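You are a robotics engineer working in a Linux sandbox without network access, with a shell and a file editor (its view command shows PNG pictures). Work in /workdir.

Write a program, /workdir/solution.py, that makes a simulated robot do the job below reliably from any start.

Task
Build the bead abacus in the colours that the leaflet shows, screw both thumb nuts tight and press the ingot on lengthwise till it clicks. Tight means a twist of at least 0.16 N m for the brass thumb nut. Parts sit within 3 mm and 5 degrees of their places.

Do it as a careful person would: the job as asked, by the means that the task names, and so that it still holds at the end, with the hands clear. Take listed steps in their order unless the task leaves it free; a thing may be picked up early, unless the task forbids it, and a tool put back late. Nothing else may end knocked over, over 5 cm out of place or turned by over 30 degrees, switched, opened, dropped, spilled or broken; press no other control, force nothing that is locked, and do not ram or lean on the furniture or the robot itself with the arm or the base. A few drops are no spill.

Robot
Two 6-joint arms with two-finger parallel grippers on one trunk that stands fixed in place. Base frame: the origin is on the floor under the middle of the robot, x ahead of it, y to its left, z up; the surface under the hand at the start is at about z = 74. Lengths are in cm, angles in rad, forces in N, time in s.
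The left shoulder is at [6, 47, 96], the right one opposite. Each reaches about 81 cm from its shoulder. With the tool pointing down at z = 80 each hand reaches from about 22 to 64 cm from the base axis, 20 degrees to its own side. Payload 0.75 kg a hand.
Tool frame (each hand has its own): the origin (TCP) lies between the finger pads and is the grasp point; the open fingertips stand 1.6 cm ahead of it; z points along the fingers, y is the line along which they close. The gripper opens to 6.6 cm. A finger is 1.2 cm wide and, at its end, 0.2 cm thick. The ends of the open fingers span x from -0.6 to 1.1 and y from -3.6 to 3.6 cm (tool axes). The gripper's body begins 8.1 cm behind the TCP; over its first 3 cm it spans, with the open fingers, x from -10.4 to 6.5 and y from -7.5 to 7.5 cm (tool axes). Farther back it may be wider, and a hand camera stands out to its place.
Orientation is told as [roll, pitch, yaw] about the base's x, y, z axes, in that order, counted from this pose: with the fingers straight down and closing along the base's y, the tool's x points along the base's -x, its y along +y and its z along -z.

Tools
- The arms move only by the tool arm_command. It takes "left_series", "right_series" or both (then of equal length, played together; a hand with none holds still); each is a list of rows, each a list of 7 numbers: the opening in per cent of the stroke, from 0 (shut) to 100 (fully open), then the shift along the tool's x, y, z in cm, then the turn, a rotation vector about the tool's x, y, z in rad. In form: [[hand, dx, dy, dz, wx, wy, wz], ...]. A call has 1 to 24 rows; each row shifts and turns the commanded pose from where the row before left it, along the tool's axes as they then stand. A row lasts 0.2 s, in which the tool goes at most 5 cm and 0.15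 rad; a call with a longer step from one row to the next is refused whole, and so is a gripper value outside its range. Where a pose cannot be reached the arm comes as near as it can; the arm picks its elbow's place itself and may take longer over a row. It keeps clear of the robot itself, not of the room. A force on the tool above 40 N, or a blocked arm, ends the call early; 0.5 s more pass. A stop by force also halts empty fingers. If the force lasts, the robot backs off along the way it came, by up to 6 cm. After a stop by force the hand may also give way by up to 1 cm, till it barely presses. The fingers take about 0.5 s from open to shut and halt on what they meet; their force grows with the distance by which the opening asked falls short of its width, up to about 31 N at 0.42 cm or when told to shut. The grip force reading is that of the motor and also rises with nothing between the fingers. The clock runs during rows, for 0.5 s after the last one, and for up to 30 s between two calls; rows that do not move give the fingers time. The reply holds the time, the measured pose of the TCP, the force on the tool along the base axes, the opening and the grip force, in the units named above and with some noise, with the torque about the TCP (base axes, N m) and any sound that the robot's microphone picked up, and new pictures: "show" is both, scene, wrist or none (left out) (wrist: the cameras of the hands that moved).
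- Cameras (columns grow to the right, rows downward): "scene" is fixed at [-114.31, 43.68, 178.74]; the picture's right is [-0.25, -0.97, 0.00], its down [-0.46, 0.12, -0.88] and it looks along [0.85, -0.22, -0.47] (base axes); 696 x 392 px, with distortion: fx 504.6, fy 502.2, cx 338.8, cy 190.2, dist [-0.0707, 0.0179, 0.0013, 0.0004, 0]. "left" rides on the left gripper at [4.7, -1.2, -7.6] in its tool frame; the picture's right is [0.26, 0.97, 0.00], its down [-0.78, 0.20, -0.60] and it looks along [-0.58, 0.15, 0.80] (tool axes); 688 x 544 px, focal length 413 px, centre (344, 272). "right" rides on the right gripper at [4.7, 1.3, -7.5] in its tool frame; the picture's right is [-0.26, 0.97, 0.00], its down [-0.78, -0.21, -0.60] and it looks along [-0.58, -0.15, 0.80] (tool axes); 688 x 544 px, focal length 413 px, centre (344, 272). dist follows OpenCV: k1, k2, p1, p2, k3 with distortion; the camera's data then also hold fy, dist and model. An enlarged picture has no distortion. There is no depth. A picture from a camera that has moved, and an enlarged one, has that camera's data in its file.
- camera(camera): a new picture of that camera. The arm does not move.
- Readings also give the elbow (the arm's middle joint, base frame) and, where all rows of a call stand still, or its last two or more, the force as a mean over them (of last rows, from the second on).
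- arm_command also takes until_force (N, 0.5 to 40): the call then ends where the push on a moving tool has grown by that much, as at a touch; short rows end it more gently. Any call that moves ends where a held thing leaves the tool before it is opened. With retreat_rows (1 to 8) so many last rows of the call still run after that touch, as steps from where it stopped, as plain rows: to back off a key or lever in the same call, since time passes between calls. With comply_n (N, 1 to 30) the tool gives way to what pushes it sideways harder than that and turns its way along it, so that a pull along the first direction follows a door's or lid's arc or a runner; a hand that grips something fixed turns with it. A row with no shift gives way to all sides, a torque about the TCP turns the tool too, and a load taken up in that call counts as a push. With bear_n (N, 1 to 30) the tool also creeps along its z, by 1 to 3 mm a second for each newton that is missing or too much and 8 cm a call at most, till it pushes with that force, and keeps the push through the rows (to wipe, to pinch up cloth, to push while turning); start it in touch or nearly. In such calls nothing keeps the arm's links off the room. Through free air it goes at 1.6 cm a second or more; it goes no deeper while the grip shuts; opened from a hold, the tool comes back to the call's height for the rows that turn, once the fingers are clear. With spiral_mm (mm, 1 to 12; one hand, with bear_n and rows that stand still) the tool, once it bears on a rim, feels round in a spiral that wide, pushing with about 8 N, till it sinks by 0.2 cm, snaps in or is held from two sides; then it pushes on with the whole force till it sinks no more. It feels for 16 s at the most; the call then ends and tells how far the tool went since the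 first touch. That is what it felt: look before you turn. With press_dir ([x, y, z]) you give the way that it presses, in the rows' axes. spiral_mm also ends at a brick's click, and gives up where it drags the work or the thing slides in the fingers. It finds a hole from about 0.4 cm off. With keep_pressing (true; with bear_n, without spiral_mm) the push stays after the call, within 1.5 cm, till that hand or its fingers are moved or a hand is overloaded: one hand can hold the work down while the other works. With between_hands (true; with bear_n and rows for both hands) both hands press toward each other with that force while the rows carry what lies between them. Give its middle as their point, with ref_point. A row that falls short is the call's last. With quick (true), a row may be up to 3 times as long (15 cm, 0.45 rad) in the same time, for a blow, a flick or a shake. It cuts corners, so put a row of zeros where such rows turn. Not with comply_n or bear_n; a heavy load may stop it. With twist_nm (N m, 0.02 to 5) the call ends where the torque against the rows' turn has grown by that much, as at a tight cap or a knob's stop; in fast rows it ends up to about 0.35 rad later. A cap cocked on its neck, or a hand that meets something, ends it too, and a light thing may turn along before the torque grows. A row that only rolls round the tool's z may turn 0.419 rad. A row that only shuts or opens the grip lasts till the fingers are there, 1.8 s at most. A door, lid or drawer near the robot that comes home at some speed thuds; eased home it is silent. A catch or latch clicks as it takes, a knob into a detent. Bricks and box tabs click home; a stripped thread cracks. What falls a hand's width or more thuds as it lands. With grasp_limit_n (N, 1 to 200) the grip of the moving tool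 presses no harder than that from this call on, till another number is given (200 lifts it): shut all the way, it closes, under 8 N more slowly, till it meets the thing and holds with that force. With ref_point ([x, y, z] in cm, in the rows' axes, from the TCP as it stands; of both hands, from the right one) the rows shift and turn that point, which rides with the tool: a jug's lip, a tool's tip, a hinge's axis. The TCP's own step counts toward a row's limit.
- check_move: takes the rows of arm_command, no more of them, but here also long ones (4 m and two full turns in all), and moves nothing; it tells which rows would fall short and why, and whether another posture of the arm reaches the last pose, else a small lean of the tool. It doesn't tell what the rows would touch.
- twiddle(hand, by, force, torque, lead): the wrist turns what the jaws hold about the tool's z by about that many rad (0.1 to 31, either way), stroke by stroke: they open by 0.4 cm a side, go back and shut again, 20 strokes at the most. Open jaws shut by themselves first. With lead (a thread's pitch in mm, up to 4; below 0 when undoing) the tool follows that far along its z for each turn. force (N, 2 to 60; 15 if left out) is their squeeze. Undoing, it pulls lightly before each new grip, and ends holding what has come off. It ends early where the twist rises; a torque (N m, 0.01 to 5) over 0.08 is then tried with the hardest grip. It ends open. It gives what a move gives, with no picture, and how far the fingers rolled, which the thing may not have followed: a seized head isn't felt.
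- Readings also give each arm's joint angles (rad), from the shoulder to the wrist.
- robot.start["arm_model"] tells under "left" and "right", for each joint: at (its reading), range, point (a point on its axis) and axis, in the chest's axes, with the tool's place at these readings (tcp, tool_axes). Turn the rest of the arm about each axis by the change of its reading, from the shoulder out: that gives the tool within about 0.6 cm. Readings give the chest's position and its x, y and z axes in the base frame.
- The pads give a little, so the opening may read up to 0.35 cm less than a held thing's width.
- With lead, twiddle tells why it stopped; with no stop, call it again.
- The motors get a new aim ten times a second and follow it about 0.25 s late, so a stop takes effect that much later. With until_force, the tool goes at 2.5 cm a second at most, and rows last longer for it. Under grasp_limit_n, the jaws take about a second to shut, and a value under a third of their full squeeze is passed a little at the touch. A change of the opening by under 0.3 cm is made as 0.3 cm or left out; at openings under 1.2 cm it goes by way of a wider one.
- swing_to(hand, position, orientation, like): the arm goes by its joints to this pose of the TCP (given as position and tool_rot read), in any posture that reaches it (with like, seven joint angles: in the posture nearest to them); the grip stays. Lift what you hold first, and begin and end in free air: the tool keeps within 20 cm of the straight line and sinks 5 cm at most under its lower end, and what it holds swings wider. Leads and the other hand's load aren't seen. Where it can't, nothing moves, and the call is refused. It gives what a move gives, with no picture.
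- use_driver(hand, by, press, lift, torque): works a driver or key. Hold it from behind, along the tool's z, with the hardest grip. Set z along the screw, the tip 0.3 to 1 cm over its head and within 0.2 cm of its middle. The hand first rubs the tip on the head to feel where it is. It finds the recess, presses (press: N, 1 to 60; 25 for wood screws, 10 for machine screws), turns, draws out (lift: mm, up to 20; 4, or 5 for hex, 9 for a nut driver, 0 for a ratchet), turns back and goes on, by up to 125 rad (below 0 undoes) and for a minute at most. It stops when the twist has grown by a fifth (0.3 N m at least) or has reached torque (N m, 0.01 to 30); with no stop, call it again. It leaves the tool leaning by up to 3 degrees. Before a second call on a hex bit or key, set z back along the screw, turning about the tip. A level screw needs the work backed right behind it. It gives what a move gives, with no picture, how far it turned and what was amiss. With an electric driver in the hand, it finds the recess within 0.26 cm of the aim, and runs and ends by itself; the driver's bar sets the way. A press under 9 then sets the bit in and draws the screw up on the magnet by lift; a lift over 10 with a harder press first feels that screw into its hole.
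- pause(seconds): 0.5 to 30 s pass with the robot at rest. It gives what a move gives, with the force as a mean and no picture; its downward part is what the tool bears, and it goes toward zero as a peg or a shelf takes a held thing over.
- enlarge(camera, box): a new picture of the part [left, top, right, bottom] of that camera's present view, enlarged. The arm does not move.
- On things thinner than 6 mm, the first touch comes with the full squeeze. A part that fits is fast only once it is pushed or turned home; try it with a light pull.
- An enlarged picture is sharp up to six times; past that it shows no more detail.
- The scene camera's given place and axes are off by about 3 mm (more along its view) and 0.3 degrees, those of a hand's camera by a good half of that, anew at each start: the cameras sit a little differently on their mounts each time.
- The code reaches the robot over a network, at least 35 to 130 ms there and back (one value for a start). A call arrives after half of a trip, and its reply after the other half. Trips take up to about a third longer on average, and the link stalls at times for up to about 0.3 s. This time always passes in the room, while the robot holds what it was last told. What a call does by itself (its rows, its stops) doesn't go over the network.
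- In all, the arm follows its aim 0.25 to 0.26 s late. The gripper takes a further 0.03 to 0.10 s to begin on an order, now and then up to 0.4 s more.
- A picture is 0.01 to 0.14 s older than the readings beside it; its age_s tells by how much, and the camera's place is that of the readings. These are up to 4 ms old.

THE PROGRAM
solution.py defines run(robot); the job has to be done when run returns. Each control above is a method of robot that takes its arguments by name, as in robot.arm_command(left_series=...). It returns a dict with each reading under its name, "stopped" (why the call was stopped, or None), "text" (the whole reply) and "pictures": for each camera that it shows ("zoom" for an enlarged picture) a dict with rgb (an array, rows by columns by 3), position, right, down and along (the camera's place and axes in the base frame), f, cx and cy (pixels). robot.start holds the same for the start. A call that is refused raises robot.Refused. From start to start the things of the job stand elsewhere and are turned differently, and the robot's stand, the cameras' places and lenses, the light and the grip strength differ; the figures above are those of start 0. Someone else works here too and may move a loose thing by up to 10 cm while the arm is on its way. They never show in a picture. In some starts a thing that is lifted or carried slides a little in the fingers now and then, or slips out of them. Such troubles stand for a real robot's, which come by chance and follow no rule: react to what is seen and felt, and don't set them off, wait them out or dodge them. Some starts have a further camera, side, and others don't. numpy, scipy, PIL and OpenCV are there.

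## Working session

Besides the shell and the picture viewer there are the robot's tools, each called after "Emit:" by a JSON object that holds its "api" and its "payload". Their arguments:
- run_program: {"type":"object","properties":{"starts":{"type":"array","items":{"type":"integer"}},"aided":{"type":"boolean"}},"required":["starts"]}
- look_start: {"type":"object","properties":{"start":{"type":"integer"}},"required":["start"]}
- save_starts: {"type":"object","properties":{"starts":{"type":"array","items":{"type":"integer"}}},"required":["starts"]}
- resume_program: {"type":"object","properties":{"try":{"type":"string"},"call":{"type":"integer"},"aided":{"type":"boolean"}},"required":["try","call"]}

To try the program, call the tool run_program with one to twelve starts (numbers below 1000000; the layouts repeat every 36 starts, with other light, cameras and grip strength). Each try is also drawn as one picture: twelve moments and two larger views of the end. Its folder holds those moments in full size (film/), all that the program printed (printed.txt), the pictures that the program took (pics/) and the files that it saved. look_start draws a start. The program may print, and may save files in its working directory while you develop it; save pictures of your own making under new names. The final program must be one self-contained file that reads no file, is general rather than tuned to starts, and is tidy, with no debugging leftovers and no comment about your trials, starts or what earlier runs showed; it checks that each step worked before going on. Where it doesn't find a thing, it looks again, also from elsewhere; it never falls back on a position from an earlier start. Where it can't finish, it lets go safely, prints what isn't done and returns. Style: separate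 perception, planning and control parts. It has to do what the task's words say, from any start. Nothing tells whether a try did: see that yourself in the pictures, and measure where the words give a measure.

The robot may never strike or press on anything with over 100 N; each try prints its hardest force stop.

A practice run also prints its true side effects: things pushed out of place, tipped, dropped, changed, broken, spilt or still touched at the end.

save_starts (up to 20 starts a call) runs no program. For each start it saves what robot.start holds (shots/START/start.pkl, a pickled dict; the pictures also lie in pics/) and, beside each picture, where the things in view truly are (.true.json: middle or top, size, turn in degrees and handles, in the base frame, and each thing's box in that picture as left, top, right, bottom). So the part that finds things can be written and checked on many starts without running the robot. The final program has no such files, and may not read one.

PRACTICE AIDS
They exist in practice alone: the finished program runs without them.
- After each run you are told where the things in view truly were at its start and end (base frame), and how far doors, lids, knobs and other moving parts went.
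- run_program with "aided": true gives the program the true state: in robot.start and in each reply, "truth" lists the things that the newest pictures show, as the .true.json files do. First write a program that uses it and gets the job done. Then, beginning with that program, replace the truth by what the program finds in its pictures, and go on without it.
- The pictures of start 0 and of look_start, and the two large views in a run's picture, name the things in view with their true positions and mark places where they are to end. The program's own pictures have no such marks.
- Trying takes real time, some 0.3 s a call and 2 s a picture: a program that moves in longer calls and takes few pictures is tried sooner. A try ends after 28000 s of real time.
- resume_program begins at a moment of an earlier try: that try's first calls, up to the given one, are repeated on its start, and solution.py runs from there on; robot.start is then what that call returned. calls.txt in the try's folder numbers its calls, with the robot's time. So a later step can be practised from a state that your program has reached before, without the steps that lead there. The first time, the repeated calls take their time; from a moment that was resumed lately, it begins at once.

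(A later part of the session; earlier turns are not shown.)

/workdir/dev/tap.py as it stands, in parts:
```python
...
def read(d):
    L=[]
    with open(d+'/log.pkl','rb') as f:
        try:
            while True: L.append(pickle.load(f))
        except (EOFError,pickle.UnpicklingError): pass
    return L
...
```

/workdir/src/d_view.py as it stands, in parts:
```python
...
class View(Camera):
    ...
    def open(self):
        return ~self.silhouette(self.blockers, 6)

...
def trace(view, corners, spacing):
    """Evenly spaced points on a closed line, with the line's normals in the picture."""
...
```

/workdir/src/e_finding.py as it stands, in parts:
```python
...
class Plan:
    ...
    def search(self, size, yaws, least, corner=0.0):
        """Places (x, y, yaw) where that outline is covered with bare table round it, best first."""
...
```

Emit:
{"api": "run_program", "payload": {"starts": [123,125,127,128,129,130], "aided": true}}

```text
start 123: the program ran to its end; ended at 1315 s after 789 calls; force stops 0; side effects: none; picture: runs/024_start123/film.png
truly, at the start (base frame, cm): abacus foot middle [41.0, 12.0, 82.7], turned -90.0 degrees; abacus bead middle [33.2, 14.1, 74.8], turned 131.0 degrees; abacus bead middle [25.8, 39.2, 74.8], turned -3.0 degrees; abacus bead middle [62.8, 40.0, 74.8], turned 121.0 degrees; abacus bead middle [26.2, -2.6, 74.8], turned -8.0 degrees; abacus bead middle [33.1, 53.8, 74.8], turned 139.0 degrees; abacus bead middle [23.2, 4.1, 74.8], turned 95.0 degrees; abacus bead middle [27.8, 48.9, 74.8], turned -102.0 degrees; abacus bead middle [21.4, 25.3, 74.8], turned 55.0 degrees; abacus bead middle [34.4, 25.6, 74.8], turned 9.0 degrees; abacus bead middle [39.8, -12.3, 74.8], turned 178.0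 degrees; abacus bead middle [32.6, -23.3, 74.8], turned -21.0 degrees; abacus bead middle [26.2, 17.2, 74.8], turned -33.0 degrees; abacus bead middle [30.5, -14.5, 74.8], turned -110.0 degrees; abacus bead middle [50.3, 28.7, 74.8], turned -150.0 degrees; abacus beam middle [41.9, 38.5, 74.6], turned 5.0 degrees
truly, at the end (base frame, cm): abacus foot middle [29.6, 0.6, 82.7], turned -102.0 degrees; abacus bead middle [30.5, 4.9, 77.2], turned 130.0 degrees; abacus bead middle [29.5, 0.7, 82.0], turned -97.0 degrees; abacus bead middle [28.6, -3.7, 77.2], turned 62.0 degrees; abacus bead middle [29.5, 0.6, 80.4], turned -50.0 degrees; abacus bead middle [29.5, 0.6, 78.8], turned 67.0 degrees; abacus bead middle [28.6, -3.7, 78.8], turned -8.0 degrees; abacus bead middle [30.5, 4.9, 80.4], turned -158.0 degrees; abacus bead middle [30.5, 4.9, 78.8], turned 175.0 degrees; abacus bead middle [29.5, 0.6, 77.2], turned -2.0 degrees; abacus bead middle [28.6, -3.7, 82.0], turned -162.0 degrees; abacus bead middle [28.6, -3.7, 80.4], turned 172.0 degrees; abacus bead middle [30.5, 4.9, 82.0], turned 86.0 degrees; abacus bead middle [29.5, 0.6, 86.6], turned 31.0 degrees; abacus bead middle [30.4, 4.9, 86.6], turned 168.0 degrees; abacus bead middle [28.6, -3.7, 86.6], turned 171.0 degrees
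The abacus is built, both nuts are tight and the ingot has clicked.

start 125: the program ran to its end; ended at 1406 s after 840 calls; force stops 0; side effects: none; picture: runs/024_start125/film.png
truly, at the start (base frame, cm): abacus foot middle [46.0, 2.0, 82.7], turned -90.0 degrees; abacus bead middle [35.2, 7.4, 74.8], turned 138.0 degrees; abacus bead middle [54.3, -2.6, 74.8], turned 49.0 degrees; abacus bead middle [40.1, 32.4, 74.8], turned -96.0 degrees; abacus bead middle [36.1, -18.2, 74.8], turned -27.0 degrees; abacus bead middle [37.6, 19.0, 74.8], turned 156.0 degrees; abacus bead middle [54.9, 5.4, 74.8], turned -163.0 degrees; abacus bead middle [28.4, -2.7, 74.8], turned -135.0 degrees; abacus bead middle [34.9, 28.7, 74.8], turned -152.0 degrees; abacus bead middle [28.6, 17.6, 74.8], turned -72.0 degrees; abacus bead middle [26.8, -20.1, 74.8], turned -145.0 degrees; abacus bead middle [36.0, -26.9, 74.8], turned -27.0 degrees; abacus bead middle [27.1, 9.9, 74.8], turned 21.0 degrees; abacus bead middle [51.3, 28.1, 74.8], turned 116.0 degrees; abacus bead middle [36.7, -7.1, 74.8], turned 70.0 degrees; abacus bead middle [25.5, 26.9, 74.8], turned -110.0 degrees
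truly, at the end (base frame, cm): abacus foot middle [27.5, 0.5, 82.7], turned -88.0 degrees; abacus bead middle [27.4, 4.9, 77.2], turned 111.0 degrees; abacus bead middle [27.7, -3.9, 80.4], turned 20.0 degrees; abacus bead middle [27.7, -3.9, 82.0], turned 145.0 degrees; abacus bead middle [27.4, 4.9, 78.8], turned -38.0 degrees; abacus bead middle [27.4, 4.9, 82.0], turned -170.0 degrees; abacus bead middle [27.6, -3.9, 78.8], turned -172.0 degrees; abacus bead middle [27.6, 0.6, 77.2], turned -81.0 degrees; abacus bead middle [27.6, 0.6, 80.4], turned -177.0 degrees; abacus bead middle [27.4, 4.9, 80.4], turned -70.0 degrees; abacus bead middle [27.7, -3.9, 77.2], turned -141.0 degrees; abacus bead middle [27.6, 0.6, 82.0], turned -3.0 degrees; abacus bead middle [27.6, 0.6, 78.8], turned 66.0 degrees; abacus bead middle [27.4, 4.9, 86.6], turned 72.0 degrees; abacus bead middle [27.7, -3.8, 86.6], turned 122.0 degrees; abacus bead middle [27.5, 0.6, 86.6], turned -172.0 degrees
Setback: the fingers didn't close on the nut
The abacus is built, both nuts are tight and the ingot has clicked.

start 127: the program ran to its end; ended at 2261 s after 1280 calls; force stops 0; side effects: none; picture: runs/024_start127/film.png
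truly, at the start (base frame, cm): abacus foot middle [43.0, -5.0, 82.7], turned -83.0 degrees; abacus bead middle [26.3, 6.1, 74.8], turned -111.0 degrees; abacus bead middle [45.7, 9.7, 74.8], turned 135.0 degrees; abacus bead middle [56.4, 10.3, 74.8], turned -12.0 degrees; abacus bead middle [47.8, -23.7, 74.8], turned -73.0 degrees; abacus bead middle [27.8, -2.2, 74.8], turned 89.0 degrees; abacus bead middle [35.0, 20.3, 74.8], turned -59.0 degrees; abacus bead middle [34.4, 5.3, 74.8], turned 30.0 degrees; abacus bead middle [52.1, -3.7, 74.8], turned -102.0 degrees; abacus bead middle [40.0, -42.4, 74.8], turned 65.0 degrees; abacus bead middle [58.2, 0.3, 74.8], turned 108.0 degrees; abacus bead middle [37.6, -24.7, 74.8], turned 179.0 degrees; abacus bead middle [34.0, 11.1, 74.8], turned 115.0 degrees; abacus bead middle [25.9, -42.1, 74.8], turned -51.0 degrees; abacus bead middle [46.7, 27.1, 74.8], turned 172.0 degrees; abacus beam middle [41.0, 25.6, 74.6], turned 88.0 degrees
truly, at the end (base frame, cm): abacus foot middle [30.6, -0.6, 82.7], turned -122.0 degrees; abacus bead middle [33.0, 3.2, 77.2], turned -140.0 degrees; abacus bead middle [30.7, -0.6, 77.2], turned 98.0 degrees; abacus bead middle [28.4, -4.3, 77.2], turned -69.0 degrees; abacus bead middle [33.0, 3.2, 78.8], turned -67.0 degrees; abacus bead middle [30.7, -0.6, 78.8], turned -48.0 degrees; abacus bead middle [30.7, -0.6, 80.4], turned 66.0 degrees; abacus bead middle [28.4, -4.3, 80.4], turned -40.0 degrees; abacus bead middle [28.4, -4.3, 78.8], turned 136.0 degrees; abacus bead middle [33.0, 3.2, 80.4], turned -122.0 degrees; abacus bead middle [33.0, 3.2, 82.0], turned 136.0 degrees; abacus bead middle [30.7, -0.6, 82.0], turned 171.0 degrees; abacus bead middle [28.4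, -4.3, 82.0], turned 167.0 degrees; abacus bead middle [30.7, -0.5, 86.6], turned 126.0 degrees; abacus bead middle [32.9, 3.2, 86.6], turned -120.0 degrees; abacus bead middle [28.3, -4.2, 86.6], turned 80.0 degrees
Setback: the beam part isn't where it was
Setback: the nut doesn't show on its stud
Setback: the fingers didn't close on the nut
Setback: the fingers didn't close on the nut
Setback: the nut doesn't show on its stud
Setback: the nut doesn't show on its stud
The abacus is built, both nuts are tight and the ingot has clicked.

start 128: the program ran to its end; ended at 1693 s after 1015 calls; force stops 0; side effects: none; picture: runs/024_start128/film.png
truly, at the start (base frame, cm): abacus foot middle [44.7, -8.4, 82.7], turned -94.0 degrees; abacus bead middle [45.6, 19.5, 74.8], turned -90.0 degrees; abacus bead middle [31.5, 3.4, 74.8], turned 83.0 degrees; abacus bead middle [32.4, 17.3, 74.8], turned -68.0 degrees; abacus bead middle [52.8, -12.8, 74.8], turned 111.0 degrees; abacus bead middle [61.5, 15.8, 74.8], turned -77.0 degrees; abacus bead middle [61.9, -19.1, 74.8], turned -9.0 degrees; abacus bead middle [28.7, -4.7, 74.8], turned -97.0 degrees; abacus bead middle [42.5, 9.9, 74.8], turned -23.0 degrees; abacus bead middle [53.9, -26.8, 74.8], turned 72.0 degrees; abacus bead middle [34.4, -18.6, 74.8], turned 23.0 degrees; abacus bead middle [56.2, -18.7, 74.8], turned -2.0 degrees; abacus bead middle [56.8, 0.7, 74.8], turned -64.0 degrees; abacus bead middle [39.6, -32.7, 74.8], turned -93.0 degrees; abacus bead middle [61.9, 7.1, 74.8], turned 50.0 degrees; abacus beam middle [56.2, 27.6, 74.6], turned -91.0 degrees
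truly, at the end (base frame, cm): abacus foot middle [31.1, -2.1, 82.7], turned -106.0 degrees; abacus bead middle [29.8, -6.3, 82.0], turned -154.0 degrees; abacus bead middle [32.3, 2.1, 80.4], turned 57.0 degrees; abacus bead middle [32.3, 2.2, 82.0], turned -166.0 degrees; abacus bead middle [32.4, 2.2, 78.8], turned 128.0 degrees; abacus bead middle [31.1, -2.0, 78.8], turned -130.0 degrees; abacus bead middle [29.8, -6.3, 78.8], turned 20.0 degrees; abacus bead middle [31.1, -2.0, 77.2], turned 5.0 degrees; abacus bead middle [31.1, -2.1, 80.4], turned -112.0 degrees; abacus bead middle [29.8, -6.3, 80.4], turned -70.0 degrees; abacus bead middle [29.8, -6.3, 77.2], turned 81.0 degrees; abacus bead middle [31.1, -2.1, 82.0], turned 41.0 degrees; abacus bead middle [32.3, 2.1, 77.2], turned 15.0 degrees; abacus bead middle [31.1, -2.1, 86.6], turned -97.0 degrees; abacus bead middle [32.4, 2.1, 86.6], turned -5.0 degrees; abacus bead middle [29.8, -6.3, 86.6], turned -17.0 degrees
Setback: the red part isn't where it was
Setback: the red part isn't where it was
Setback: the nut doesn't show on its stud
Setback: the nut doesn't show on its stud
The abacus is built, both nuts are tight and the ingot has clicked.

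start 129: the program ran to its end; ended at 1789 s after 1002 calls; force stops 0; side effects: none; picture: runs/024_start129/film.png
truly, at the start (base frame, cm): abacus foot middle [41.0, -3.0, 82.7], turned -90.0 degrees; abacus bead middle [38.0, 24.9, 74.8], turned -53.0 degrees; abacus bead middle [42.2, 11.2, 74.8], turned -10.0 degrees; abacus bead middle [44.4, -27.3, 74.8], turned 138.0 degrees; abacus bead middle [27.5, -7.9, 74.8], turned -53.0 degrees; abacus bead middle [40.9, -33.9, 74.8], turned 63.0 degrees; abacus bead middle [25.5, 7.6, 74.8], turned -89.0 degrees; abacus bead middle [53.0, 3.4, 74.8], turned 123.0 degrees; abacus bead middle [49.4, 14.2, 74.8], turned -61.0 degrees; abacus bead middle [38.7, -21.3, 74.8], turned 21.0 degrees; abacus bead middle [52.8, -16.0, 74.8], turned 62.0 degrees; abacus bead middle [50.9, -5.3, 74.8], turned 98.0 degrees; abacus bead middle [31.5, -14.3, 74.8], turned 58.0 degrees; abacus bead middle [32.9, -27.5, 74.8], turned 49.0 degrees; abacus bead middle [26.9, 0.0, 74.8], turned 81.0 degrees; abacus beam middle [57.5, 32.0, 74.6], turned -31.0 degrees
truly, at the end (base frame, cm): abacus foot middle [28.9, 6.1, 82.7], turned -76.0 degrees; abacus bead middle [29.9, 1.8, 77.2], turned -140.0 degrees; abacus bead middle [28.9, 6.1, 82.0], turned -29.0 degrees; abacus bead middle [27.8, 10.4, 77.2], turned -18.0 degrees; abacus bead middle [27.8, 10.4, 78.8], turned -135.0 degrees; abacus bead middle [29.9, 1.8, 82.0], turned 2.0 degrees; abacus bead middle [28.8, 6.1, 80.4], turned 122.0 degrees; abacus bead middle [29.9, 1.8, 80.4], turned -97.0 degrees; abacus bead middle [29.9, 1.8, 78.8], turned 107.0 degrees; abacus bead middle [28.9, 6.1, 77.2], turned -88.0 degrees; abacus bead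 middle [27.8, 10.4, 82.0], turned 9.0 degrees; abacus bead middle [27.8, 10.4, 80.4], turned 90.0 degrees; abacus bead middle [28.9, 6.1, 78.8], turned 101.0 degrees; abacus bead middle [28.9, 6.1, 86.6], turned -30.0 degrees; abacus bead middle [29.9, 1.8, 86.6], turned 80.0 degrees; abacus bead middle [27.8, 10.4, 86.6], turned 101.0 degrees
Setback: the nut doesn't show on its stud
Setback: the fingers didn't close on the nut
Setback: a part slipped out of the right hand
Setback: the fingers didn't close on the nut
Setback: the right hand doesn't get to where it should
Not done: the thumb nuts, the ingot

start 130: the program ran to its end; ended at 1411 s after 864 calls; force stops 0; side effects: none; picture: runs/024_start130/film.png
truly, at the start (base frame, cm): abacus foot middle [41.0, 1.9, 82.7], turned -90.0 degrees; abacus bead middle [45.0, 42.8, 74.8], turned -149.0 degrees; abacus bead middle [49.7, 11.5, 74.8], turned -21.0 degrees; abacus bead middle [24.2, 26.5, 74.8], turned -85.0 degrees; abacus bead middle [42.8, -30.3, 74.8], turned 10.0 degrees; abacus bead middle [21.6, 17.1, 74.8], turned -16.0 degrees; abacus bead middle [48.5, -19.1, 74.8], turned -3.0 degrees; abacus bead middle [30.9, 5.2, 74.8], turned -123.0 degrees; abacus bead middle [51.2, 36.1, 74.8], turned -44.0 degrees; abacus bead middle [29.8, -5.0, 74.8], turned 2.0 degrees; abacus bead middle [30.2, -13.2, 74.8], turned 86.0 degrees; abacus bead middle [25.7, -19.0, 74.8], turned -70.0 degrees; abacus bead middle [40.4, -19.6, 74.8], turned 27.0 degrees; abacus bead middle [49.4, 5.9, 74.8], turned -44.0 degrees; abacus bead middle [50.2, -11.1, 74.8], turned 10.0 degrees; abacus bead middle [31.1, 35.7, 74.8], turned 121.0 degrees
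truly, at the end (base frame, cm): abacus foot middle [29.6, -0.9, 82.7], turned -110.0 degrees; abacus bead middle [31.2, 3.2, 77.2], turned 142.0 degrees; abacus bead middle [29.7, -0.9, 77.2], turned -58.0 degrees; abacus bead middle [29.7, -0.9, 78.8], turned -13.0 degrees; abacus bead middle [29.7, -0.9, 80.4], turned -12.0 degrees; abacus bead middle [28.1, -5.0, 77.2], turned 88.0 degrees; abacus bead middle [31.2, 3.3, 78.8], turned 61.0 degrees; abacus bead middle [29.7, -0.9, 82.0], turned 168.0 degrees; abacus bead middle [28.1, -5.0, 78.8], turned -104.0 degrees; abacus bead middle [28.1, -5.0, 80.4], turned -22.0 degrees; abacus bead middle [31.2, 3.3, 82.0], turned 21.0 degrees; abacus bead middle [31.2, 3.3, 80.4], turned -150.0 degrees; abacus bead middle [28.1, -5.0, 82.0], turned 69.0 degrees; abacus bead middle [28.1, -4.9, 86.6], turned -78.0 degrees; abacus bead middle [29.6, -0.8, 86.6], turned 26.0 degrees; abacus bead middle [31.1, 3.3, 86.6], turned 92.0 degrees
Setback: the fingers didn't close on the nut
The abacus is built, both nuts are tight and the ingot has clicked.
```

```bash
cd /workdir; cat tmp/t3.py; for s in 123 125 130; do echo == $s; python3 tmp/t3.py 024_start$s 'TASK.*(nut|ingot)|CAUGHT|MISS|TIGHT|SETBACK|NOTE|snap'; done
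```

```text
"""trace lines of the nut tasks with the true foot pose beside them"""
import sys,re; sys.path.insert(0,'/workdir/dev')
from tap import *
d=sys.argv[1]; pat=sys.argv[2]; a=int(sys.argv[3]) if len(sys.argv)>3 else 0; b=int(sys.argv[4]) if len(sys.argv)>4 else 10**9
L=read('runs/'+d); last=''
for l in open('runs/'+d+'/trace.txt'):
    if not l[:4].strip().isdigit(): print(l.rstrip()); continue
    n=int(l.split()[0])
    if a<=n<=b and re.search(pat,l):
        r=L[n-1][2]; T=r.get('truth',[]) if isinstance(r,dict) else []
        f=[t for t in T if 'foot' in t['name']]; u=[t for t in T if 'nut' in t['name'] and t['centre'][2]>85]
        s=' '.join('F%s y%.0f t%d'%(t['centre'][:2],t['yaw'],t['tilt']) for t in f)+''.join(' N%.1f/%.0f'%(t['centre'][2],(f[0]['yaw']-t['yaw'])%360) for t in u if f)
        l=re.sub(r'STOP.*','STOP',l.rstrip()); l=re.sub(r' +',' ',l[:4]+l[11:])
        print(l[:100],'|',s if s!=last else ''); last=s
== 123
 46 TASK right nut [23.9 -8.0] tilt 0 cost 0.3 to [28 -20] | F[41.0, 12.0] y-90 t0
 516 TASK right nut [28.0 -20.0] tilt 0 cost 1.9 slot [-8.3 16.6] | F[29.4, 0.1] y-100 t0
 536 CAUGHT rise 0.90 | F[29.4, -0.6] y-99 t3
 613 TIGHTEN 0.210 False CUM 40.26 | F[29.4, -0.7] y-100 t0
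 625 !!!! SETBACK in roll : the right arm was stopped in row 9 (right hand): the torque grew by the  | 
 626 !!!! SETBACK in roll : the right arm was stopped in row 3 (right hand): the torque grew by the  | 
 626 TIGHTEN 0.198 True CUM 40.63 | 
 636 TASK left nut [39.2 28.5] tilt 0 cost 3.9 slot [8.3 16.6] | 
 657 CAUGHT rise 0.81 | F[29.4, 0.0] y-99 t3
 730 TIGHTEN 0.210 False CUM 40.86 | F[29.6, 0.7] y-102 t0
 739 !!!! SETBACK in roll : the left arm was stopped in row 8 (left hand): the torque grew by the am | F[29.6, 0.6] y-102 t0
 740 !!!! SETBACK in roll : the left arm was stopped in row 3 (left hand): the torque grew by the am | 
 740 TIGHTEN 0.210 True CUM 41.20 | 
 750 TASK left ingot [50.3 6.5] tilt 10 cost 0.1 to [48 10] | 
 762 TASK left ingot [48.0 10.0] tilt 0 cost 0.0 slot [0.0 16.6] | F[29.6, 0.6] y-102 t0 N91.7/150
 784 press F 16.3 [-0.01 0.03] z 92.94 heard: snap | 
== 125
 474 TASK right nut [38.3 -12.9] tilt 0 cost 2.1 slot [-8.3 16.6] | F[27.1, 0.2] y-89 t0
 498 CAUGHT rise 1.10 | F[27.1, -0.5] y-87 t4
 576 !!!! SETBACK in roll : a part slipped out of the right hand | F[27.0, -1.5] y-88 t0
 583 !!!! SETBACK in take_nut : the fingers didn't close on the nut | F[27.9, -0.4] y-86 t1
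 669 !!!! SETBACK in roll : the right arm was stopped in row 13 (right hand): the torque grew by the | F[27.8, -0.3] y-86 t0
 670 !!!! SETBACK in roll : the right arm was stopped in row 3 (right hand): the torque grew by the  | F[27.8, -0.4] y-86 t0
 670 TIGHTEN 0.210 True CUM 40.86 | 
 678 TASK right nut [43.0 -16.1] tilt 20 cost 1.0 to [42 6] | 
 691 TASK left nut [42.0 6.0] tilt 0 cost 3.6 slot [8.3 16.6] | 
 714 CAUGHT rise 1.11 | F[27.5, 0.4] y-84 t4
 785 TIGHTEN 0.210 False CUM 40.85 | F[27.5, 0.5] y-88 t0
 794 !!!! SETBACK in roll : the left arm was stopped in row 3 (left hand): the torque grew by the am | 
 795 !!!! SETBACK in roll : the left arm was stopped in row 3 (left hand): the torque grew by the am | 
 795 TIGHTEN 0.210 True CUM 40.98 | 
 805 TASK left ingot [37.8 1.3] tilt 0 cost 1.8 slot [0.0 16.6] | 
 835 press F 18.3 [-0.06 0.01] z 92.23 heard: snap | 
== 130
 73 TASK left ingot [32.6 12.6] tilt 0 cost 1.0 to [30 20] | F[41.0, 1.9] y-90 t0
 506 TASK left nut [34.4 26.2] tilt 0 cost 2.0 slot [8.3 16.6] | F[28.1, -0.3] y-102 t0
 526 CAUGHT rise 0.73 | F[28.0, 0.1] y-101 t3
 607 !!!! SETBACK in roll : a part slipped out of the left hand | F[27.9, 0.9] y-101 t1
 614 !!!! SETBACK in take_nut : the fingers didn't close on the nut | F[29.9, -0.1] y-110 t0
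 701 !!!! SETBACK in roll : the left arm was stopped in row 5 (left hand): the torque grew by the am | F[30.0, -0.1] y-110 t0
 702 !!!! SETBACK in roll : the left arm was stopped in row 3 (left hand): the torque grew by the am | 
 702 TIGHTEN 0.210 True CUM 40.50 | 
 712 TASK right nut [20.9 -17.2] tilt 0 cost 6.4 slot [-8.3 16.6] | 
 738 CAUGHT rise 0.67 | F[29.8, -0.7] y-109 t2
 814 TIGHTEN 0.210 False CUM 40.85 | F[29.6, -0.8] y-110 t0
 823 !!!! SETBACK in roll : the right arm was stopped in row 8 (right hand): the torque grew by the  | F[29.6, -0.9] y-110 t0
 824 !!!! SETBACK in roll : the right arm was stopped in row 3 (right hand): the torque grew by the  | 
 824 TIGHTEN 0.210 True CUM 41.20 | 
 836 TASK left ingot [30.1 19.9] tilt 0 cost 2.1 slot [0.0 16.6] | 
 859 press F 19.6 [0.04 0.03] z 92.92 heard: snap | 
```

```bash
cd /workdir && for s in 127 128 129; do echo == $s; python3 tmp/t3.py 024_start$s 'TASK.*(nut|ingot)|CAUGHT|MISS|TIGHT|SETBACK|NOTE|snap'; done
```

```text
== 127
 87 TASK right nut [23.2 -5.8] tilt 15 cost 0.3 to [26 -16] | F[43.0, -5.0] y-83 t0
 100 TASK right nut [26.0 -16.0] tilt 0 cost 0.1 to [28 -20] | 
 406 !!!! SETBACK in pick : the beam part isn't where it was | F[30.0, -0.4] y-103 t0
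 548 TASK right nut [28.0 -19.8] tilt 0 cost 1.8 slot [-8.3 16.6] | 
 576 CAUGHT rise 0.78 | F[29.9, -1.0] y-103 t3
 644 !!!! SETBACK in roll : a part slipped out of the right hand | F[30.3, -1.4] y-102 t1
 649 !!!! SETBACK in take_nut : the nut doesn't show on its stud | F[29.9, -0.1] y-109 t1
 736 !!!! SETBACK in roll : a part slipped out of the right hand | F[29.2, 0.5] y-115 t0
 745 !!!! SETBACK in take_nut : the fingers didn't close on the nut | F[28.7, 0.3] y-115 t0
 831 !!!! SETBACK in roll : a part slipped out of the right hand | F[28.6, 0.3] y-116 t0
 839 !!!! SETBACK in take_nut : the fingers didn't close on the nut | F[28.0, -0.2] y-117 t0
 927 TIGHTEN 0.210 False CUM 40.24 | F[28.1, -0.2] y-117 t0
 938 !!!! SETBACK in roll : a part slipped out of the right hand | F[28.0, -0.3] y-117 t0
 943 !!!! SETBACK in take_nut : the nut doesn't show on its stud | F[27.6, -0.3] y-119 t0
1031 !!!! SETBACK in roll : the right arm was stopped in row 9 (right hand): the torque grew by the  | F[27.9, -0.6] y-122 t0
1032 !!!! SETBACK in roll : the right arm was stopped in row 12 (right hand): the torque grew by the | F[27.8, -0.6] y-122 t0
1032 TIGHTEN 0.210 True CUM 41.67 | 
1041 TASK left nut [20.8 6.4] tilt 0 cost 7.1 slot [8.3 16.6] | 
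1063 CAUGHT rise 0.75 | F[27.9, -0.2] y-121 t3
1148 !!!! SETBACK in roll : a part slipped out of the left hand | F[28.1, 0.3] y-121 t0
1157 !!!! SETBACK in roll : a part slipped out of the left hand | F[28.6, 0.2] y-122 t2
1162 !!!! SETBACK in take_nut : the nut doesn't show on its stud | F[29.8, -0.3] y-125 t4
1245 !!!! SETBACK in roll : the left arm was stopped in row 3 (left hand): the torque grew by the am | F[30.6, -0.6] y-122 t0
1246 !!!! SETBACK in roll : the left arm was stopped in row 3 (left hand): the torque grew by the am | 
1246 TIGHTEN 0.210 True CUM 39.73 | 
1257 TASK right ingot [31.7 -26.2] tilt 0 cost 2.2 slot [0.0 16.6] | 
1275 press F 16.1 [0.02 -0.05] z 92.76 heard: snap | 
== 128
 59 TASK right ingot [36.3 -7.7] tilt 10 cost 1.4 to [30 -26] | F[44.7, -8.4] y-94 t0
 319 !!!! SETBACK in pick : the red part isn't where it was | F[28.0, -0.3] y-81 t0
 374 !!!! SETBACK in pick : the red part isn't where it was | F[28.0, -0.4] y-81 t0
 447 thread MISS | 
 550 thread MISS | 
 572 TASK right nut [36.6 -24.3] tilt 0 cost 1.9 slot [-8.3 16.6] | 
 594 CAUGHT rise 0.88 | F[28.1, -1.1] y-82 t3 N93.1/326
 673 TIGHTEN 0.210 False CUM 40.82 | F[27.9, -2.1] y-84 t1
 688 !!!! SETBACK in roll : a part slipped out of the right hand | F[28.5, -1.8] y-81 t1
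 693 !!!! SETBACK in take_nut : the nut doesn't show on its stud | F[27.5, -2.0] y-86 t2
 780 !!!! SETBACK in roll : the right arm was stopped in row 13 (right hand): the torque grew by the | F[28.9, -2.6] y-96 t0
 781 !!!! SETBACK in roll : the right arm was stopped in row 3 (right hand): the torque grew by the  | 
 781 TIGHTEN 0.210 True CUM 44.42 | 
 790 TASK left nut [37.5 14.1] tilt 0 cost 3.8 slot [8.3 16.6] | F[28.9, -2.6] y-96 t0 N91.7/47
 815 CAUGHT rise 1.10 | F[28.8, -1.7] y-95 t4
 892 !!!! SETBACK in roll : a part slipped out of the left hand | F[28.4, -0.8] y-93 t2 N91.8/44 N91.8/37
 897 !!!! SETBACK in take_nut : the nut doesn't show on its stud | F[31.0, -2.1] y-106 t0 N91.7/44 N91.7/36
 978 !!!! SETBACK in roll : the left arm was stopped in row 10 (left hand): the torque grew by the a | F[31.1, -2.1] y-106 t0
 979 !!!! SETBACK in roll : the left arm was stopped in row 3 (left hand): the torque grew by the am | 
 979 TIGHTEN 0.210 True CUM 40.72 | 
 990 TASK right ingot [29.9 -25.9] tilt 0 cost 2.1 slot [0.0 16.6] | 
1010 press F 17.4 [-0.00 -0.00] z 92.87 heard: snap | 
== 129
 59 TASK left nut [31.8 -1.0] tilt 0 cost 0.1 to [42 18] | F[41.0, -3.0] y-90 t0
 84 TASK left ingot [30.1 17.3] tilt 0 cost 0.1 to [28 20] | 
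 503 TASK right nut [29.5 -35.6] tilt 0 cost 2.3 slot [-8.3 16.6] | F[28.8, -0.1] y-79 t0
 524 CAUGHT rise 0.83 | F[28.7, -0.7] y-81 t3
 601 !!!! SETBACK in roll : a part slipped out of the right hand | F[29.3, -1.2] y-78 t0
 606 !!!! SETBACK in take_nut : the nut doesn't show on its stud | F[30.1, -0.6] y-75 t1
 694 !!!! SETBACK in roll : a part slipped out of the right hand | F[28.0, 2.3] y-80 t0
 701 !!!! SETBACK in take_nut : the fingers didn't close on the nut | F[28.3, 3.0] y-79 t0
 789 TIGHTEN 0.210 False CUM 41.43 | F[28.4, 3.0] y-80 t0
 800 TIGHTEN 0.198 False CUM 42.63 | F[28.4, 2.9] y-80 t0
 801 !!!! SETBACK in screw : a part slipped out of the right hand | F[28.3, 2.9] y-80 t0
 887 !!!! SETBACK in roll : a part slipped out of the right hand | F[28.4, 2.8] y-80 t0
 897 !!!! SETBACK in take_nut : the fingers didn't close on the nut | F[28.7, 4.0] y-79 t0
 986 !!!! SETBACK in roll : a part slipped out of the right hand | F[28.8, 4.0] y-79 t0
 995 !!!! SETBACK in settle : the right hand doesn't get to where it should | F[29.3, 4.7] y-77 t0
```

```bash
cd /workdir && python3 tmp/t3.py 024_start125 '.' 555 585; echo; python3 tmp/t3.py 024_start125 '.' 655 672; echo;  python3 tmp/t3.py 024_start125 'roll|twist|grip|TIGH' 765 797
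```

```text
 555 roll -2.259 at 0.345 tw -0.01 F -0.5 w 3.72 [27.82 -9.21 93.16] | F[27.4, -1.2] y-87 t0
 556 nut sup 0.77 n 78 x9 [0.00 0.01 -0.00][0.0 -0.0 -0.0] intool[-0.04 0.02 2.34] | 
 557 roll -3.145 at -2.795 tw -0.03 F -0.7 w 3.72 [27.77 -9.26 93.19] | 
 558 nut sup 0.85 n 78 [-0.13 -0.21 -0.04][-0.0 0.0 0.0] intool[-0.06 -0.09 2.41] | 
 559 settle in 1 [0.07 0.02 0.07] | 
 559 aim off 0.07 in 0 lean 0.1 | 
 560 grip w 2.18 | 
 561 roll 3.762 at 0.965 tw 0.07 F 0.2 w 2.18 [27.45 -9.23 92.97] | F[27.2, -1.2] y-88 t0
 563 roll -0.623 at 0.358 tw -0.08 F -0.9 w 3.69 [27.40 -9.28 92.97] | 
 564 nut sup 0.80 n 79 [-0.21 0.09 -0.04][-0.0 -0.0 -0.0] intool[-0.13 -0.01 2.25] | 
 565 roll -3.158 at -2.802 tw -0.04 F -0.2 w 3.69 [27.46 -9.29 93.03] | 
 566 nut sup 0.76 n 79 [-0.31 -0.15 0.01][-0.0 0.0 -0.0] intool[-0.08 -0.06 2.27] | 
 566 aim off 0.05 in 0 lean 0.2 | 
 567 grip w 2.18 | F[27.2, -1.3] y-88 t0
 568 roll 0.600 at -2.216 tw 0.09 F -0.5 w 2.18 [27.45 -9.26 93.02] | 
 568 twist False cum 36.05 w 2.18 | 
 569 roll 0.600 at -1.616 tw 0.12 F 0.0 w 2.18 [27.45 -9.27 93.01] | F[27.2, -1.2] y-88 t0
 569 twist False cum 36.65 w 2.18 | 
 570 roll 0.600 at -1.014 tw 0.06 F -0.5 w 2.18 [27.38 -9.27 93.02] | F[27.2, -1.3] y-88 t0
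 570 twist False cum 37.25 w 2.18 | 
 571 roll 0.600 at -0.421 tw 0.09 F 0.1 w 2.18 [27.37 -9.28 93.02] | F[27.1, -1.3] y-88 t0
 571 twist False cum 37.85 w 2.18 | 
 572 roll 0.600 at 0.182 tw 0.10 F 0.0 w 2.18 [27.34 -9.27 93.01] | 
 572 twist False cum 38.45 w 2.18 | 
 573 roll 0.600 at 0.769 tw 0.18 F 0.5 w 2.18 [27.30 -9.28 93.00] | 
 573 twist False cum 39.05 w 2.18 | 
 574 roll 0.600 at 1.374 tw 0.22 F -0.7 w 2.18 [27.17 -9.27 93.03] | 
 574 twist False cum 39.65 w 2.18 | 
 575 roll 0.600 at 1.973 tw 0.18 F -0.4 w 2.13 [26.83 -9.00 93.09] | F[27.0, -1.4] y-89 t0
 575 twist False cum 40.25 w 2.13 | 
 576 !!!! SETBACK in roll : a part slipped out of the right hand | F[27.0, -1.5] y-88 t0
 578 roll -1.921 at 0.351 tw -0.22 F 4.3 w 3.74 [26.07 -8.62 93.22] | F[27.7, -1.2] y-85 t1
 579 nut sup 0.55 n 42 x9 [0.48 -0.11 0.01][-0.0 0.0 0.0] intool[-0.86 -1.95 2.48] | 
 580 roll -3.151 at -2.806 tw 0.10 F 9.6 w 3.43 [29.65 -11.49 93.57] | F[27.9, -0.5] y-85 t2
 581 nut sup 0.44 n 27 x9 NONE | 
 582 settle in 1 [-0.05 0.02 -0.14] | F[27.9, -0.4] y-86 t1
 582 aim off 0.06 in 0 lean 0.3 | 
 583 grip w 0.00 | 
 583 !!!! SETBACK in take_nut : the fingers didn't close on the nut | 

 655 travel [19 16 107] err [-0.1 0.0 0.2] 5.3s | F[27.8, -0.4] y-86 t0
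 656 foot sup 0.89 n 521 [0.09 -0.04 -0.14][-0.3 -0.1 -0.2] -true[0.12 0.08 -0.14] | 
 656 mounted nut sup 0.06 n 32 x3 NONE | 
 656 SEEN 1 of 2 seated 1 | 
 657 travel [30 45 104] err [0.2 0.2 -0.4] 3.4s | 
 658 travel [29 -9 99] err [-0.0 0.0 -0.2] 3.4s | 
 659 part nut sup 0.77 n 56 x4 [-0.16 0.31 0.00][0.0 -0.0 0.0] | 
 661 settle in 1 [-0.06 0.10 0.05] | 
 661 aim off 0.12 in 0 lean 0.1 | 
 662 grip w 2.29 | F[27.8, -0.3] y-86 t0
 663 held sup 0.81 n 62 [-0.15 -0.02 1.98] d[-0.10 -0.02 0.06][0.1 -0.8 0.0] | 
 664 travel [27 12 96] err [-0.0 0.0 0.1] 5.1s | 
 665 foot sup 0.84 n 232 [-0.05 -0.05 -0.16][-0.0 -0.2 0.4] -true[0.03 -0.02 -0.16] | 
 667 settle in 1 [-0.12 -0.10 0.04] | 
 667 aim off 0.16 in 0 lean 33.0 | 
 668 grip w 2.94 | F[27.7, -0.3] y-85 t0
 669 !!!! SETBACK in roll : the right arm was stopped in row 13 (right hand): the torque grew by the | F[27.8, -0.3] y-86 t0
 669 twist True cum 40.83 w 2.16 | 
 670 !!!! SETBACK in roll : the right arm was stopped in row 3 (right hand): the torque grew by the  | F[27.8, -0.4] y-86 t0
 670 twist True cum 40.86 w 2.18 | 
 670 TIGHTEN 0.210 True CUM 40.86 | 

 766 roll -3.154 at -2.807 tw -0.09 F 0.4 w 3.69 [27.31 8.86 92.51] | F[27.7, 0.4] y-88 t0
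 768 grip w 2.21 | F[27.6, 0.5] y-88 t0
 769 roll 4.722 at 1.904 tw 0.12 F -0.3 w 2.21 [27.51 9.02 92.43] | F[27.7, 0.5] y-88 t0
 772 roll -1.563 at 0.345 tw -0.05 F -0.5 w 3.69 [27.43 8.86 92.45] | 
 774 roll -3.145 at -2.801 tw -0.08 F 0.2 w 3.69 [27.40 8.90 92.45] | 
 776 grip w 2.21 | 
 777 roll 0.600 at -2.218 tw 0.06 F 0.7 w 2.21 [27.30 8.90 92.46] | 
 777 twist False cum 36.05 w 2.21 | 
 778 roll 0.600 at -1.616 tw 0.10 F -0.5 w 2.21 [27.26 8.94 92.45] | 
 778 twist False cum 36.65 w 2.21 | 
 779 roll 0.600 at -1.022 tw 0.05 F 3.2 w 2.21 [27.24 8.99 92.46] | 
 779 twist False cum 37.25 w 2.21 | 
 780 roll 0.600 at -0.421 tw 0.11 F 0.9 w 2.21 [27.28 9.07 92.45] | 
 780 twist False cum 37.85 w 2.21 | 
 781 roll 0.600 at 0.179 tw 0.14 F 2.1 w 2.18 [27.35 9.06 92.42] | 
 781 twist False cum 38.45 w 2.18 | 
 782 roll 0.600 at 0.778 tw 0.22 F -0.3 w 2.16 [27.38 8.98 92.40] | 
 782 twist False cum 39.05 w 2.16 | 
 783 roll 0.600 at 1.371 tw 0.26 F -0.2 w 2.16 [27.37 8.97 92.40] | 
 783 twist False cum 39.65 w 2.16 | 
 784 roll 0.600 at 1.964 tw 0.29 F 1.1 w 2.18 [27.40 8.98 92.39] | 
 784 twist False cum 40.25 w 2.18 | 
 785 roll 0.600 at 2.575 tw 0.09 F -0.3 w 2.11 [27.70 8.82 92.40] | F[27.5, 0.5] y-88 t0
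 785 twist False cum 40.85 w 2.11 | 
 785 TIGHTEN 0.210 False CUM 40.85 | 
 788 roll -2.234 at 0.334 tw -0.09 F -0.8 w 3.69 [27.46 8.78 92.44] | F[27.6, 0.5] y-88 t0
 790 roll -3.134 at -2.799 tw -0.05 F 0.3 w 3.69 [27.50 8.68 92.44] | 
 793 grip w 2.16 | F[27.5, 0.5] y-88 t0
 794 !!!! SETBACK in roll : the left arm was stopped in row 3 (left hand): the torque grew by the am | 
 794 twist True cum 40.95 w 2.16 | 
 795 !!!! SETBACK in roll : the left arm was stopped in row 3 (left hand): the torque grew by the am | 
 795 twist True cum 40.98 w 2.18 | 
 795 TIGHTEN 0.210 True CUM 40.98 | 
```

```bash
cd /workdir && cat > tmp/u1.py <<'E'
"""per twist call: cum, read torque, width, grip force, lateral drift"""
import sys,re; sys.path.insert(0,'/workdir/dev')
from tap import *
import numpy as np
for d in sys.argv[1:]:
    L=read('runs/'+d); print('==',d); line=''; prev=None
    for n,(name,args,r) in enumerate(L):
        if name=='arm_command' and 'twist_nm' in args and isinstance(r,dict):
            side='left' if 'left_series' in args else 'right'
            p=np.array(r[side+'_position'])
            if prev!=n-1:
                if line: print(line)
                r0=L[n-1][2]; p0=np.array(r0[side+'_position']); line='%d %s G%.0f z%.1f w%.2f:'%(n+1,side[0],r0[side+'_grasp_force'],p0[2],r0[side+'_gripper_width'])
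            st=r['stopped']; tag='' if not st else 'LOST' if 'left the' in st else 'S'+re.search(r'row (\d+)',st)[1]
            line+=' %.2f/%.2f/%.1f%s'%(r[side+'_moment'][2],r[side+'_gripper_width'],np.linalg.norm((p-p0)[:2]),tag); prev=n
    print(line)
E
python3 tmp/u1.py 024_start{123,125,127,128,129,130}
```

```text
== 024_start123
606 r G33 z92.7 w2.18: 0.10/2.18/0.0 0.07/2.18/0.1 0.08/2.18/0.1 0.14/2.18/0.1 0.16/2.18/0.1 0.23/2.18/0.1 0.32/2.21/0.1 0.16/1.93/0.8
625 r G33 z92.7 w2.25: -0.11/2.16/0.2S9 -0.10/2.14/0.3S3
722 l G33 z92.9 w2.29: 0.14/2.29/0.0 0.11/2.29/0.1 0.10/2.29/0.1 0.13/2.29/0.1 0.15/2.29/0.1 0.15/2.18/0.0 0.17/2.18/0.1 0.27/2.18/0.1 0.06/2.14/0.3
739 l G33 z92.8 w2.27: -0.24/2.18/0.1S8 -0.24/2.18/0.1S3
== 024_start125
568 r G34 z93.0 w2.18: 0.09/2.18/0.0 0.12/2.18/0.0 0.06/2.18/0.1 0.09/2.18/0.1 0.10/2.18/0.1 0.18/2.18/0.1 0.22/2.18/0.3 0.18/2.13/0.7 -0.05/0.00/1.3LOST
669 r G34 z92.5 w2.29: -0.07/2.16/0.3S13 -0.25/2.18/0.3S3
777 l G33 z92.8 w2.21: 0.06/2.21/0.1 0.10/2.21/0.1 0.05/2.21/0.2 0.11/2.21/0.2 0.14/2.18/0.2 0.22/2.16/0.1 0.26/2.16/0.1 0.29/2.18/0.1 0.09/2.11/0.3
794 l G33 z92.8 w2.16: -0.17/2.16/0.1S3 -0.14/2.18/0.1S3
== 024_start127
637 r G34 z92.8 w2.26: 0.07/2.22/0.0 0.08/2.22/0.1 0.10/2.22/0.2 0.13/2.22/0.2 0.13/2.22/0.2 0.17/2.22/0.2 0.21/2.22/0.3 0.01/0.00/1.0LOST
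736 r G33 z92.9 w2.22: 0.02/0.00/1.3LOST
831 r G33 z93.0 w2.22: -0.02/0.00/1.2LOST
927 r G33 z92.7 w2.18: 0.09/2.00/0.6
937 r G33 z92.7 w2.26: 0.19/2.18/0.1 -0.02/0.00/1.2LOST
1031 r G33 z92.7 w2.18: -0.17/2.22/0.1S9 -0.09/1.96/0.6S12
1141 l G33 z93.2 w2.18: 0.10/2.18/0.0 0.10/2.18/0.0 0.08/2.18/0.0 0.14/2.18/0.0 0.16/2.18/0.0 0.24/2.18/0.1 0.20/2.22/0.2 -0.04/0.00/1.4LOST
1157 l G33 z92.9 w2.11: -0.08/0.00/1.1LOST
1245 l G33 z93.1 w2.18: -0.19/2.18/0.0S3 -0.17/2.18/0.0S3
== 024_start128
665 r G25 z92.6 w2.29: 0.10/2.29/0.0 0.07/2.29/0.0 0.13/2.29/0.1 0.09/2.29/0.1 0.14/2.18/0.1 0.22/2.18/0.0 0.08/2.18/0.0 0.25/2.27/0.3 0.15/1.93/0.8
683 r G25 z92.6 w2.27: 0.18/2.21/0.1 0.24/2.31/0.4 0.19/2.27/0.3 0.19/2.18/0.1 0.11/2.21/0.1 -0.03/0.00/0.3LOST
780 r G25 z92.9 w2.29: -0.12/2.21/0.5S13 -0.16/2.21/0.6S3
884 l G25 z92.8 w2.27: 0.08/2.23/0.1 0.15/2.23/0.1 0.08/2.23/0.1 0.12/2.21/0.2 0.15/2.18/0.2 0.18/2.18/0.2 0.17/2.21/0.1 0.24/2.29/0.4 -0.01/0.00/0.8LOST
978 l G25 z93.0 w2.27: -0.20/2.21/0.0S10 -0.16/2.23/0.1S3
== 024_start129
594 r G27 z92.9 w2.22: 0.08/2.20/0.1 0.11/2.20/0.2 0.11/2.20/0.3 0.10/2.20/0.3 0.17/2.18/0.2 0.23/2.18/0.2 0.24/2.22/0.3 -0.01/0.00/1.4LOST
693 r G27 z93.0 w2.28: 0.24/2.14/0.4 -0.01/0.00/1.2LOST
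788 r G27 z92.7 w2.28: 0.23/2.18/0.1 0.19/1.96/0.8
799 r G27 z92.5 w2.28: 0.20/2.22/0.1 0.09/0.00/1.6
887 r G27 z92.8 w2.24: 0.00/0.00/1.4LOST
986 r G28 z92.7 w2.22: -0.02/0.00/1.4LOST
== 024_start130
599 l G33 z92.9 w2.28: 0.10/2.28/0.1 0.08/2.28/0.2 0.09/2.28/0.2 0.18/2.28/0.2 0.13/2.28/0.2 0.19/2.20/0.2 0.17/2.17/0.1 0.28/2.20/0.2 -0.03/0.00/0.6LOST
701 l G33 z93.0 w2.20: -0.06/2.17/0.0S5 -0.19/2.17/0.0S3
806 r G33 z92.5 w2.24: 0.08/2.24/0.1 0.10/2.24/0.2 0.16/2.24/0.2 0.15/2.24/0.2 0.19/2.24/0.2 0.15/2.24/0.1 0.33/2.24/0.1 0.14/2.20/0.1 0.14/2.17/0.4
823 r G33 z92.5 w2.28: -0.15/2.17/0.1S8 -0.12/2.17/0.1S3
```

```bash
cd /workdir && cat > tmp/u2.py <<'E'
"""drift of the hand in its own frame during the twist calls"""
import sys,re; sys.path.insert(0,'/workdir/dev')
from tap import *
import numpy as np
from scipy.spatial.transform import Rotation as Ro
DOWN=np.diag([-1.,1,-1])
for d in sys.argv[1:]:
    L=read('runs/'+d); print('==',d); line=''; prev=None
    tr=open('runs/'+d+'/trace.txt').read().splitlines()
    for n,(name,args,r) in enumerate(L):
        if name=='arm_command' and 'twist_nm' in args and isinstance(r,dict):
            side='left' if 'left_series' in args else 'right'
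            p=np.array(r[side+'_position']); r0=L[n-1][2]; p0=np.array(r0[side+'_position'])
            R=Ro.from_euler('xyz',r[side+'_tool_rot']).as_matrix()@DOWN; R0=Ro.from_euler('xyz',r0[side+'_tool_rot']).as_matrix()@DOWN
            if prev!=n-1:
                if line: print(line)
                h=[l for l in tr if l[:4].strip().isdigit() and n-8<int(l[:4])<=n and (' held' in l or 'intool' in l)]
                line='%d %s %s:'%(n+1,side[0],' '.join(re.search(r'(intool|\d )(\[[^]]*\])',l)[2] for l in h if 'NONE' not in l))
            dd=R.T@(p-p0); st=r['stopped']; tag='' if not st else 'LOST' if 'left the' in st else 'S'
            if np.linalg.norm(dd[:2])>0.25 or tag: line+=' (%.1f %.1f %.1f t%.2f)%s'%(*dd,Ro.from_matrix(R0.T@R).as_rotvec()[2],tag)
            else: line+=' .'
            prev=n
    print(line)
E
python3 tmp/u2.py 024_start{123,125,127,128,129,130}; grep -n "def finger_shape" -A22 src/c_shapes.py; sed -n '/^def grasps/,/^def cheapest(/p' src/g_planning.py
```

```text
== 024_start123
606 r [0.20 -0.07 -0.05] [-0.19 -0.03 0.02]: . . . . . . . (0.7 0.1 -0.1 t0.60)
625 r [0.14 0.04 0.00] [-0.27 0.04 0.03]: (0.2 0.0 -0.0 t0.33)S (0.1 0.0 0.0 t0.04)S
722 l [-0.01 -0.12 -0.06] [-0.04 0.25 -0.04]: . . . . . . . . .
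739 l [-0.08 -0.11 0.00] [-0.10 0.23 -0.04]: (-0.1 -0.0 0.0 t0.31)S (0.0 -0.0 0.0 t0.04)S
== 024_start125
568 r [-0.21 0.09 -0.04] [-0.31 -0.15 0.01]: . . . . . . . (0.4 -0.1 -0.1 t0.60) (0.7 -0.1 -0.1 t0.29)LOST
669 r [-0.15 -0.02 1.98]: (0.3 0.0 0.0 t0.58)S (0.0 0.0 -0.0 t0.03)S
777 l [0.18 -0.09 0.06] [-0.19 0.16 0.04]: . . . . . . . . (0.3 0.0 -0.0 t0.61)
794 l [-0.02 -0.08 0.07] [-0.33 0.17 0.06]: (-0.1 0.0 0.0 t0.10)S (0.0 -0.0 0.0 t0.03)S
== 024_start127
637 r [0.05 0.13 0.00] [-0.03 -0.05 -0.02]: . . . . . . . (0.7 0.1 -0.2 t0.32)LOST
736 r [-0.12 0.04 2.17]: (1.2 -0.2 0.0 t0.45)LOST
831 r [-0.04 0.03 2.25]: (1.2 -0.2 0.1 t0.61)LOST
927 r [-0.09 0.01 2.13]: (0.6 0.0 0.1 t0.60)
937 r [0.13 0.07 -0.06] [0.04 -0.08 0.03]: . (1.2 -0.0 -0.3 t0.63)LOST
1031 r [-0.05 -0.01 2.08]: (0.1 0.0 0.1 t0.34)S (0.5 0.2 0.0 t0.48)S
1141 l [-0.03 0.00 -0.02] [-0.06 0.04 -0.02]: . . . . . . . (1.1 -0.1 -0.2 t0.45)LOST
1157 l [0.63 -0.44 -0.03] [0.37 0.07 0.06]: (1.0 0.5 0.0 t0.47)LOST
1245 l [-0.07 0.07 2.17]: (-0.0 -0.0 0.0 t0.07)S (0.0 -0.0 0.0 t0.04)S
== 024_start128
665 r [0.19 0.12 -0.03] [-0.33 -0.17 -0.01]: . . . . . . . (0.3 -0.1 -0.0 t0.60) (0.5 -0.2 -0.1 t0.60)
683 r [-0.15 -0.11 -0.00] [-0.68 -0.40 0.07]: . (-0.3 -0.1 -0.0 t0.59) . (0.3 -0.1 0.0 t0.60) . (0.2 0.0 -0.2 t0.53)LOST
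780 r [-0.17 -0.00 2.15]: (-0.5 -0.1 -0.0 t0.53)S (-0.1 0.0 -0.0 t0.05)S
884 l [0.16 -0.19 -0.06] [-0.20 0.26 -0.12]: . . . . . . . . (0.5 0.4 -0.3 t0.60)LOST
978 l [-0.18 0.05 2.54]: (0.0 0.0 0.1 t0.42)S (0.0 -0.0 -0.0 t0.05)S
== 024_start129
594 r [0.06 -0.02 -0.14] [0.04 0.10 0.11]: . . . . . . . (1.3 -0.1 -0.2 t0.59)LOST
693 r [-0.24 -0.02 2.51]: (0.4 0.0 -0.0 t0.59) (0.8 0.0 0.0 t0.23)LOST
788 r [-0.10 -0.01 2.10]: . (0.7 -0.1 -0.0 t0.59)
799 r [-0.03 -0.01 -0.05] [-0.32 0.01 0.00]: . (1.5 0.2 0.1 t0.63)
887 r [-0.29 -0.00 2.28]: (1.4 0.1 -0.1 t0.58)LOST
986 r [-0.33 0.03 2.22]: (1.3 0.2 -0.2 t0.58)LOST
== 024_start130
599 l [0.07 0.01 0.05] [-0.22 0.17 -0.02]: . . . . . . . . (0.5 -0.2 -0.3 t0.46)LOST
701 l [-0.17 0.00 2.37]: (0.0 -0.0 0.0 t0.21)S (-0.0 -0.0 -0.0 t0.04)S
806 r [0.10 0.15 -0.02] [-0.16 -0.15 0.02]: . . . . . . . . (0.4 -0.0 -0.0 t0.59)
823 r [-0.02 0.03 -0.06] [-0.30 -0.26 0.04]: (-0.1 -0.0 -0.0 t0.32)S (-0.0 -0.0 -0.0 t0.03)S
114:def finger_shape(opening):
115-    """Both fingers in the tool frame."""
116-    corners = np.array([[0.85, -0.015, 1.53], [-0.15, -0.015, 1.53], [0.756, 0.195, 1.755],
117-                        [-2.707, 0.696, -5.5], [-2.707, 2.5, -5.5],
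118-                        [2.236, 3.291, -5.5], [2.236, 0.5, -5.5]]) + [0, opening / 2, 0]
119-    return Shape([Solid(corners), Solid(corners * [1, -1, 1])])
def grasps(kind, tilts, offsets=(0,), skews=(0,)):
    """Ways to hold a part: its poses in the tool frame as it lies and once gripped, and costs."""
    height, tips = {"nut": (0.9, 0.45), "ingot": (1.5, 0.75), "foot": (15.6, 14.5)}.get(kind, (0.9, 0.3))
    tilt, offset, skew = grid(rad(tilts), offsets, rad(skews)).T
    along = (tips + 1.6 * np.cos(tilt) + 0.6 * np.abs(np.sin(tilt)) - height) / np.cos(tilt)
    lying, gripped = (inv(pose(np.outer(offset, [1, 0, 0]) + UP * height - along[:, None] * R[..., 2], R))
                      for R in (tool_axes(skew, tilt), tool_axes(skew * (kind not in BARS), tilt)))
    liked = rad(15) if kind in COLOURS else 0.0
    askew = (skew != 0) & (kind != "foot")
    return lying, gripped, ((tilt - liked) / 0.5) ** 2 + (offset / 4) ** 2 + 5.0 * askew


def holds(kind, for_fitting):
    """The grasps for a job. Just to move a part, the hand may lean more and grip it off its middle."""
    if for_fitting:
        return grasps(kind, (-15, 0, 10, 20, 30) if kind in COLOURS else (0, 10) if kind == "rail" else (0,))
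    return grasps(kind, (-35, -25, -15, 0, 10, 20, 28, 35, 42, 50),
                  (-7.5, -4, 0, 4, 7.5) if kind in BARS else (0,),
                  (0,) if kind in ROUND else range(0, 180, 15) if kind == "foot" else (-18, 0, 18))


def tool_poses(kind, T, held):
    """The tool's poses with a part at T: by hold, and by the turns that leave the part alike."""
    turns = TURNS if kind in ROUND else np.array([0, np.pi])
    return T @ pose(R=about(2, turns)) @ inv(held)[:, None]


def backed_off(tool, distance):
    return shifted(tool, -distance * tool[..., :3, 2])


def tip_of(slot):
    """The height in the foot of the first pin that a part meets on the way to this slot."""
    return PIN_TOP[slot.pose[0, 3]]


def release_height(slot):
    """The height in the foot at which a part's underside is when it is left to itself."""
    return tip_of(slot) - 1.4 if slot.kind in COLOURS else slot.pose[2, 3] + 0.2


def over_pin(slot, foot, height, tool, held):
    """The tool pose, turned like `tool`, that has the held part at this height on the slot's pin."""
    yaw = yaw_of(inv(foot) @ tool @ held)
    yaw -= 0.0 if slot.kind in ROUND else wrap(yaw, np.pi)
    return foot @ upright(slot.pose[0, 3], 0, height, yaw) @ inv(held)


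def cheapest(tools, cost):
```

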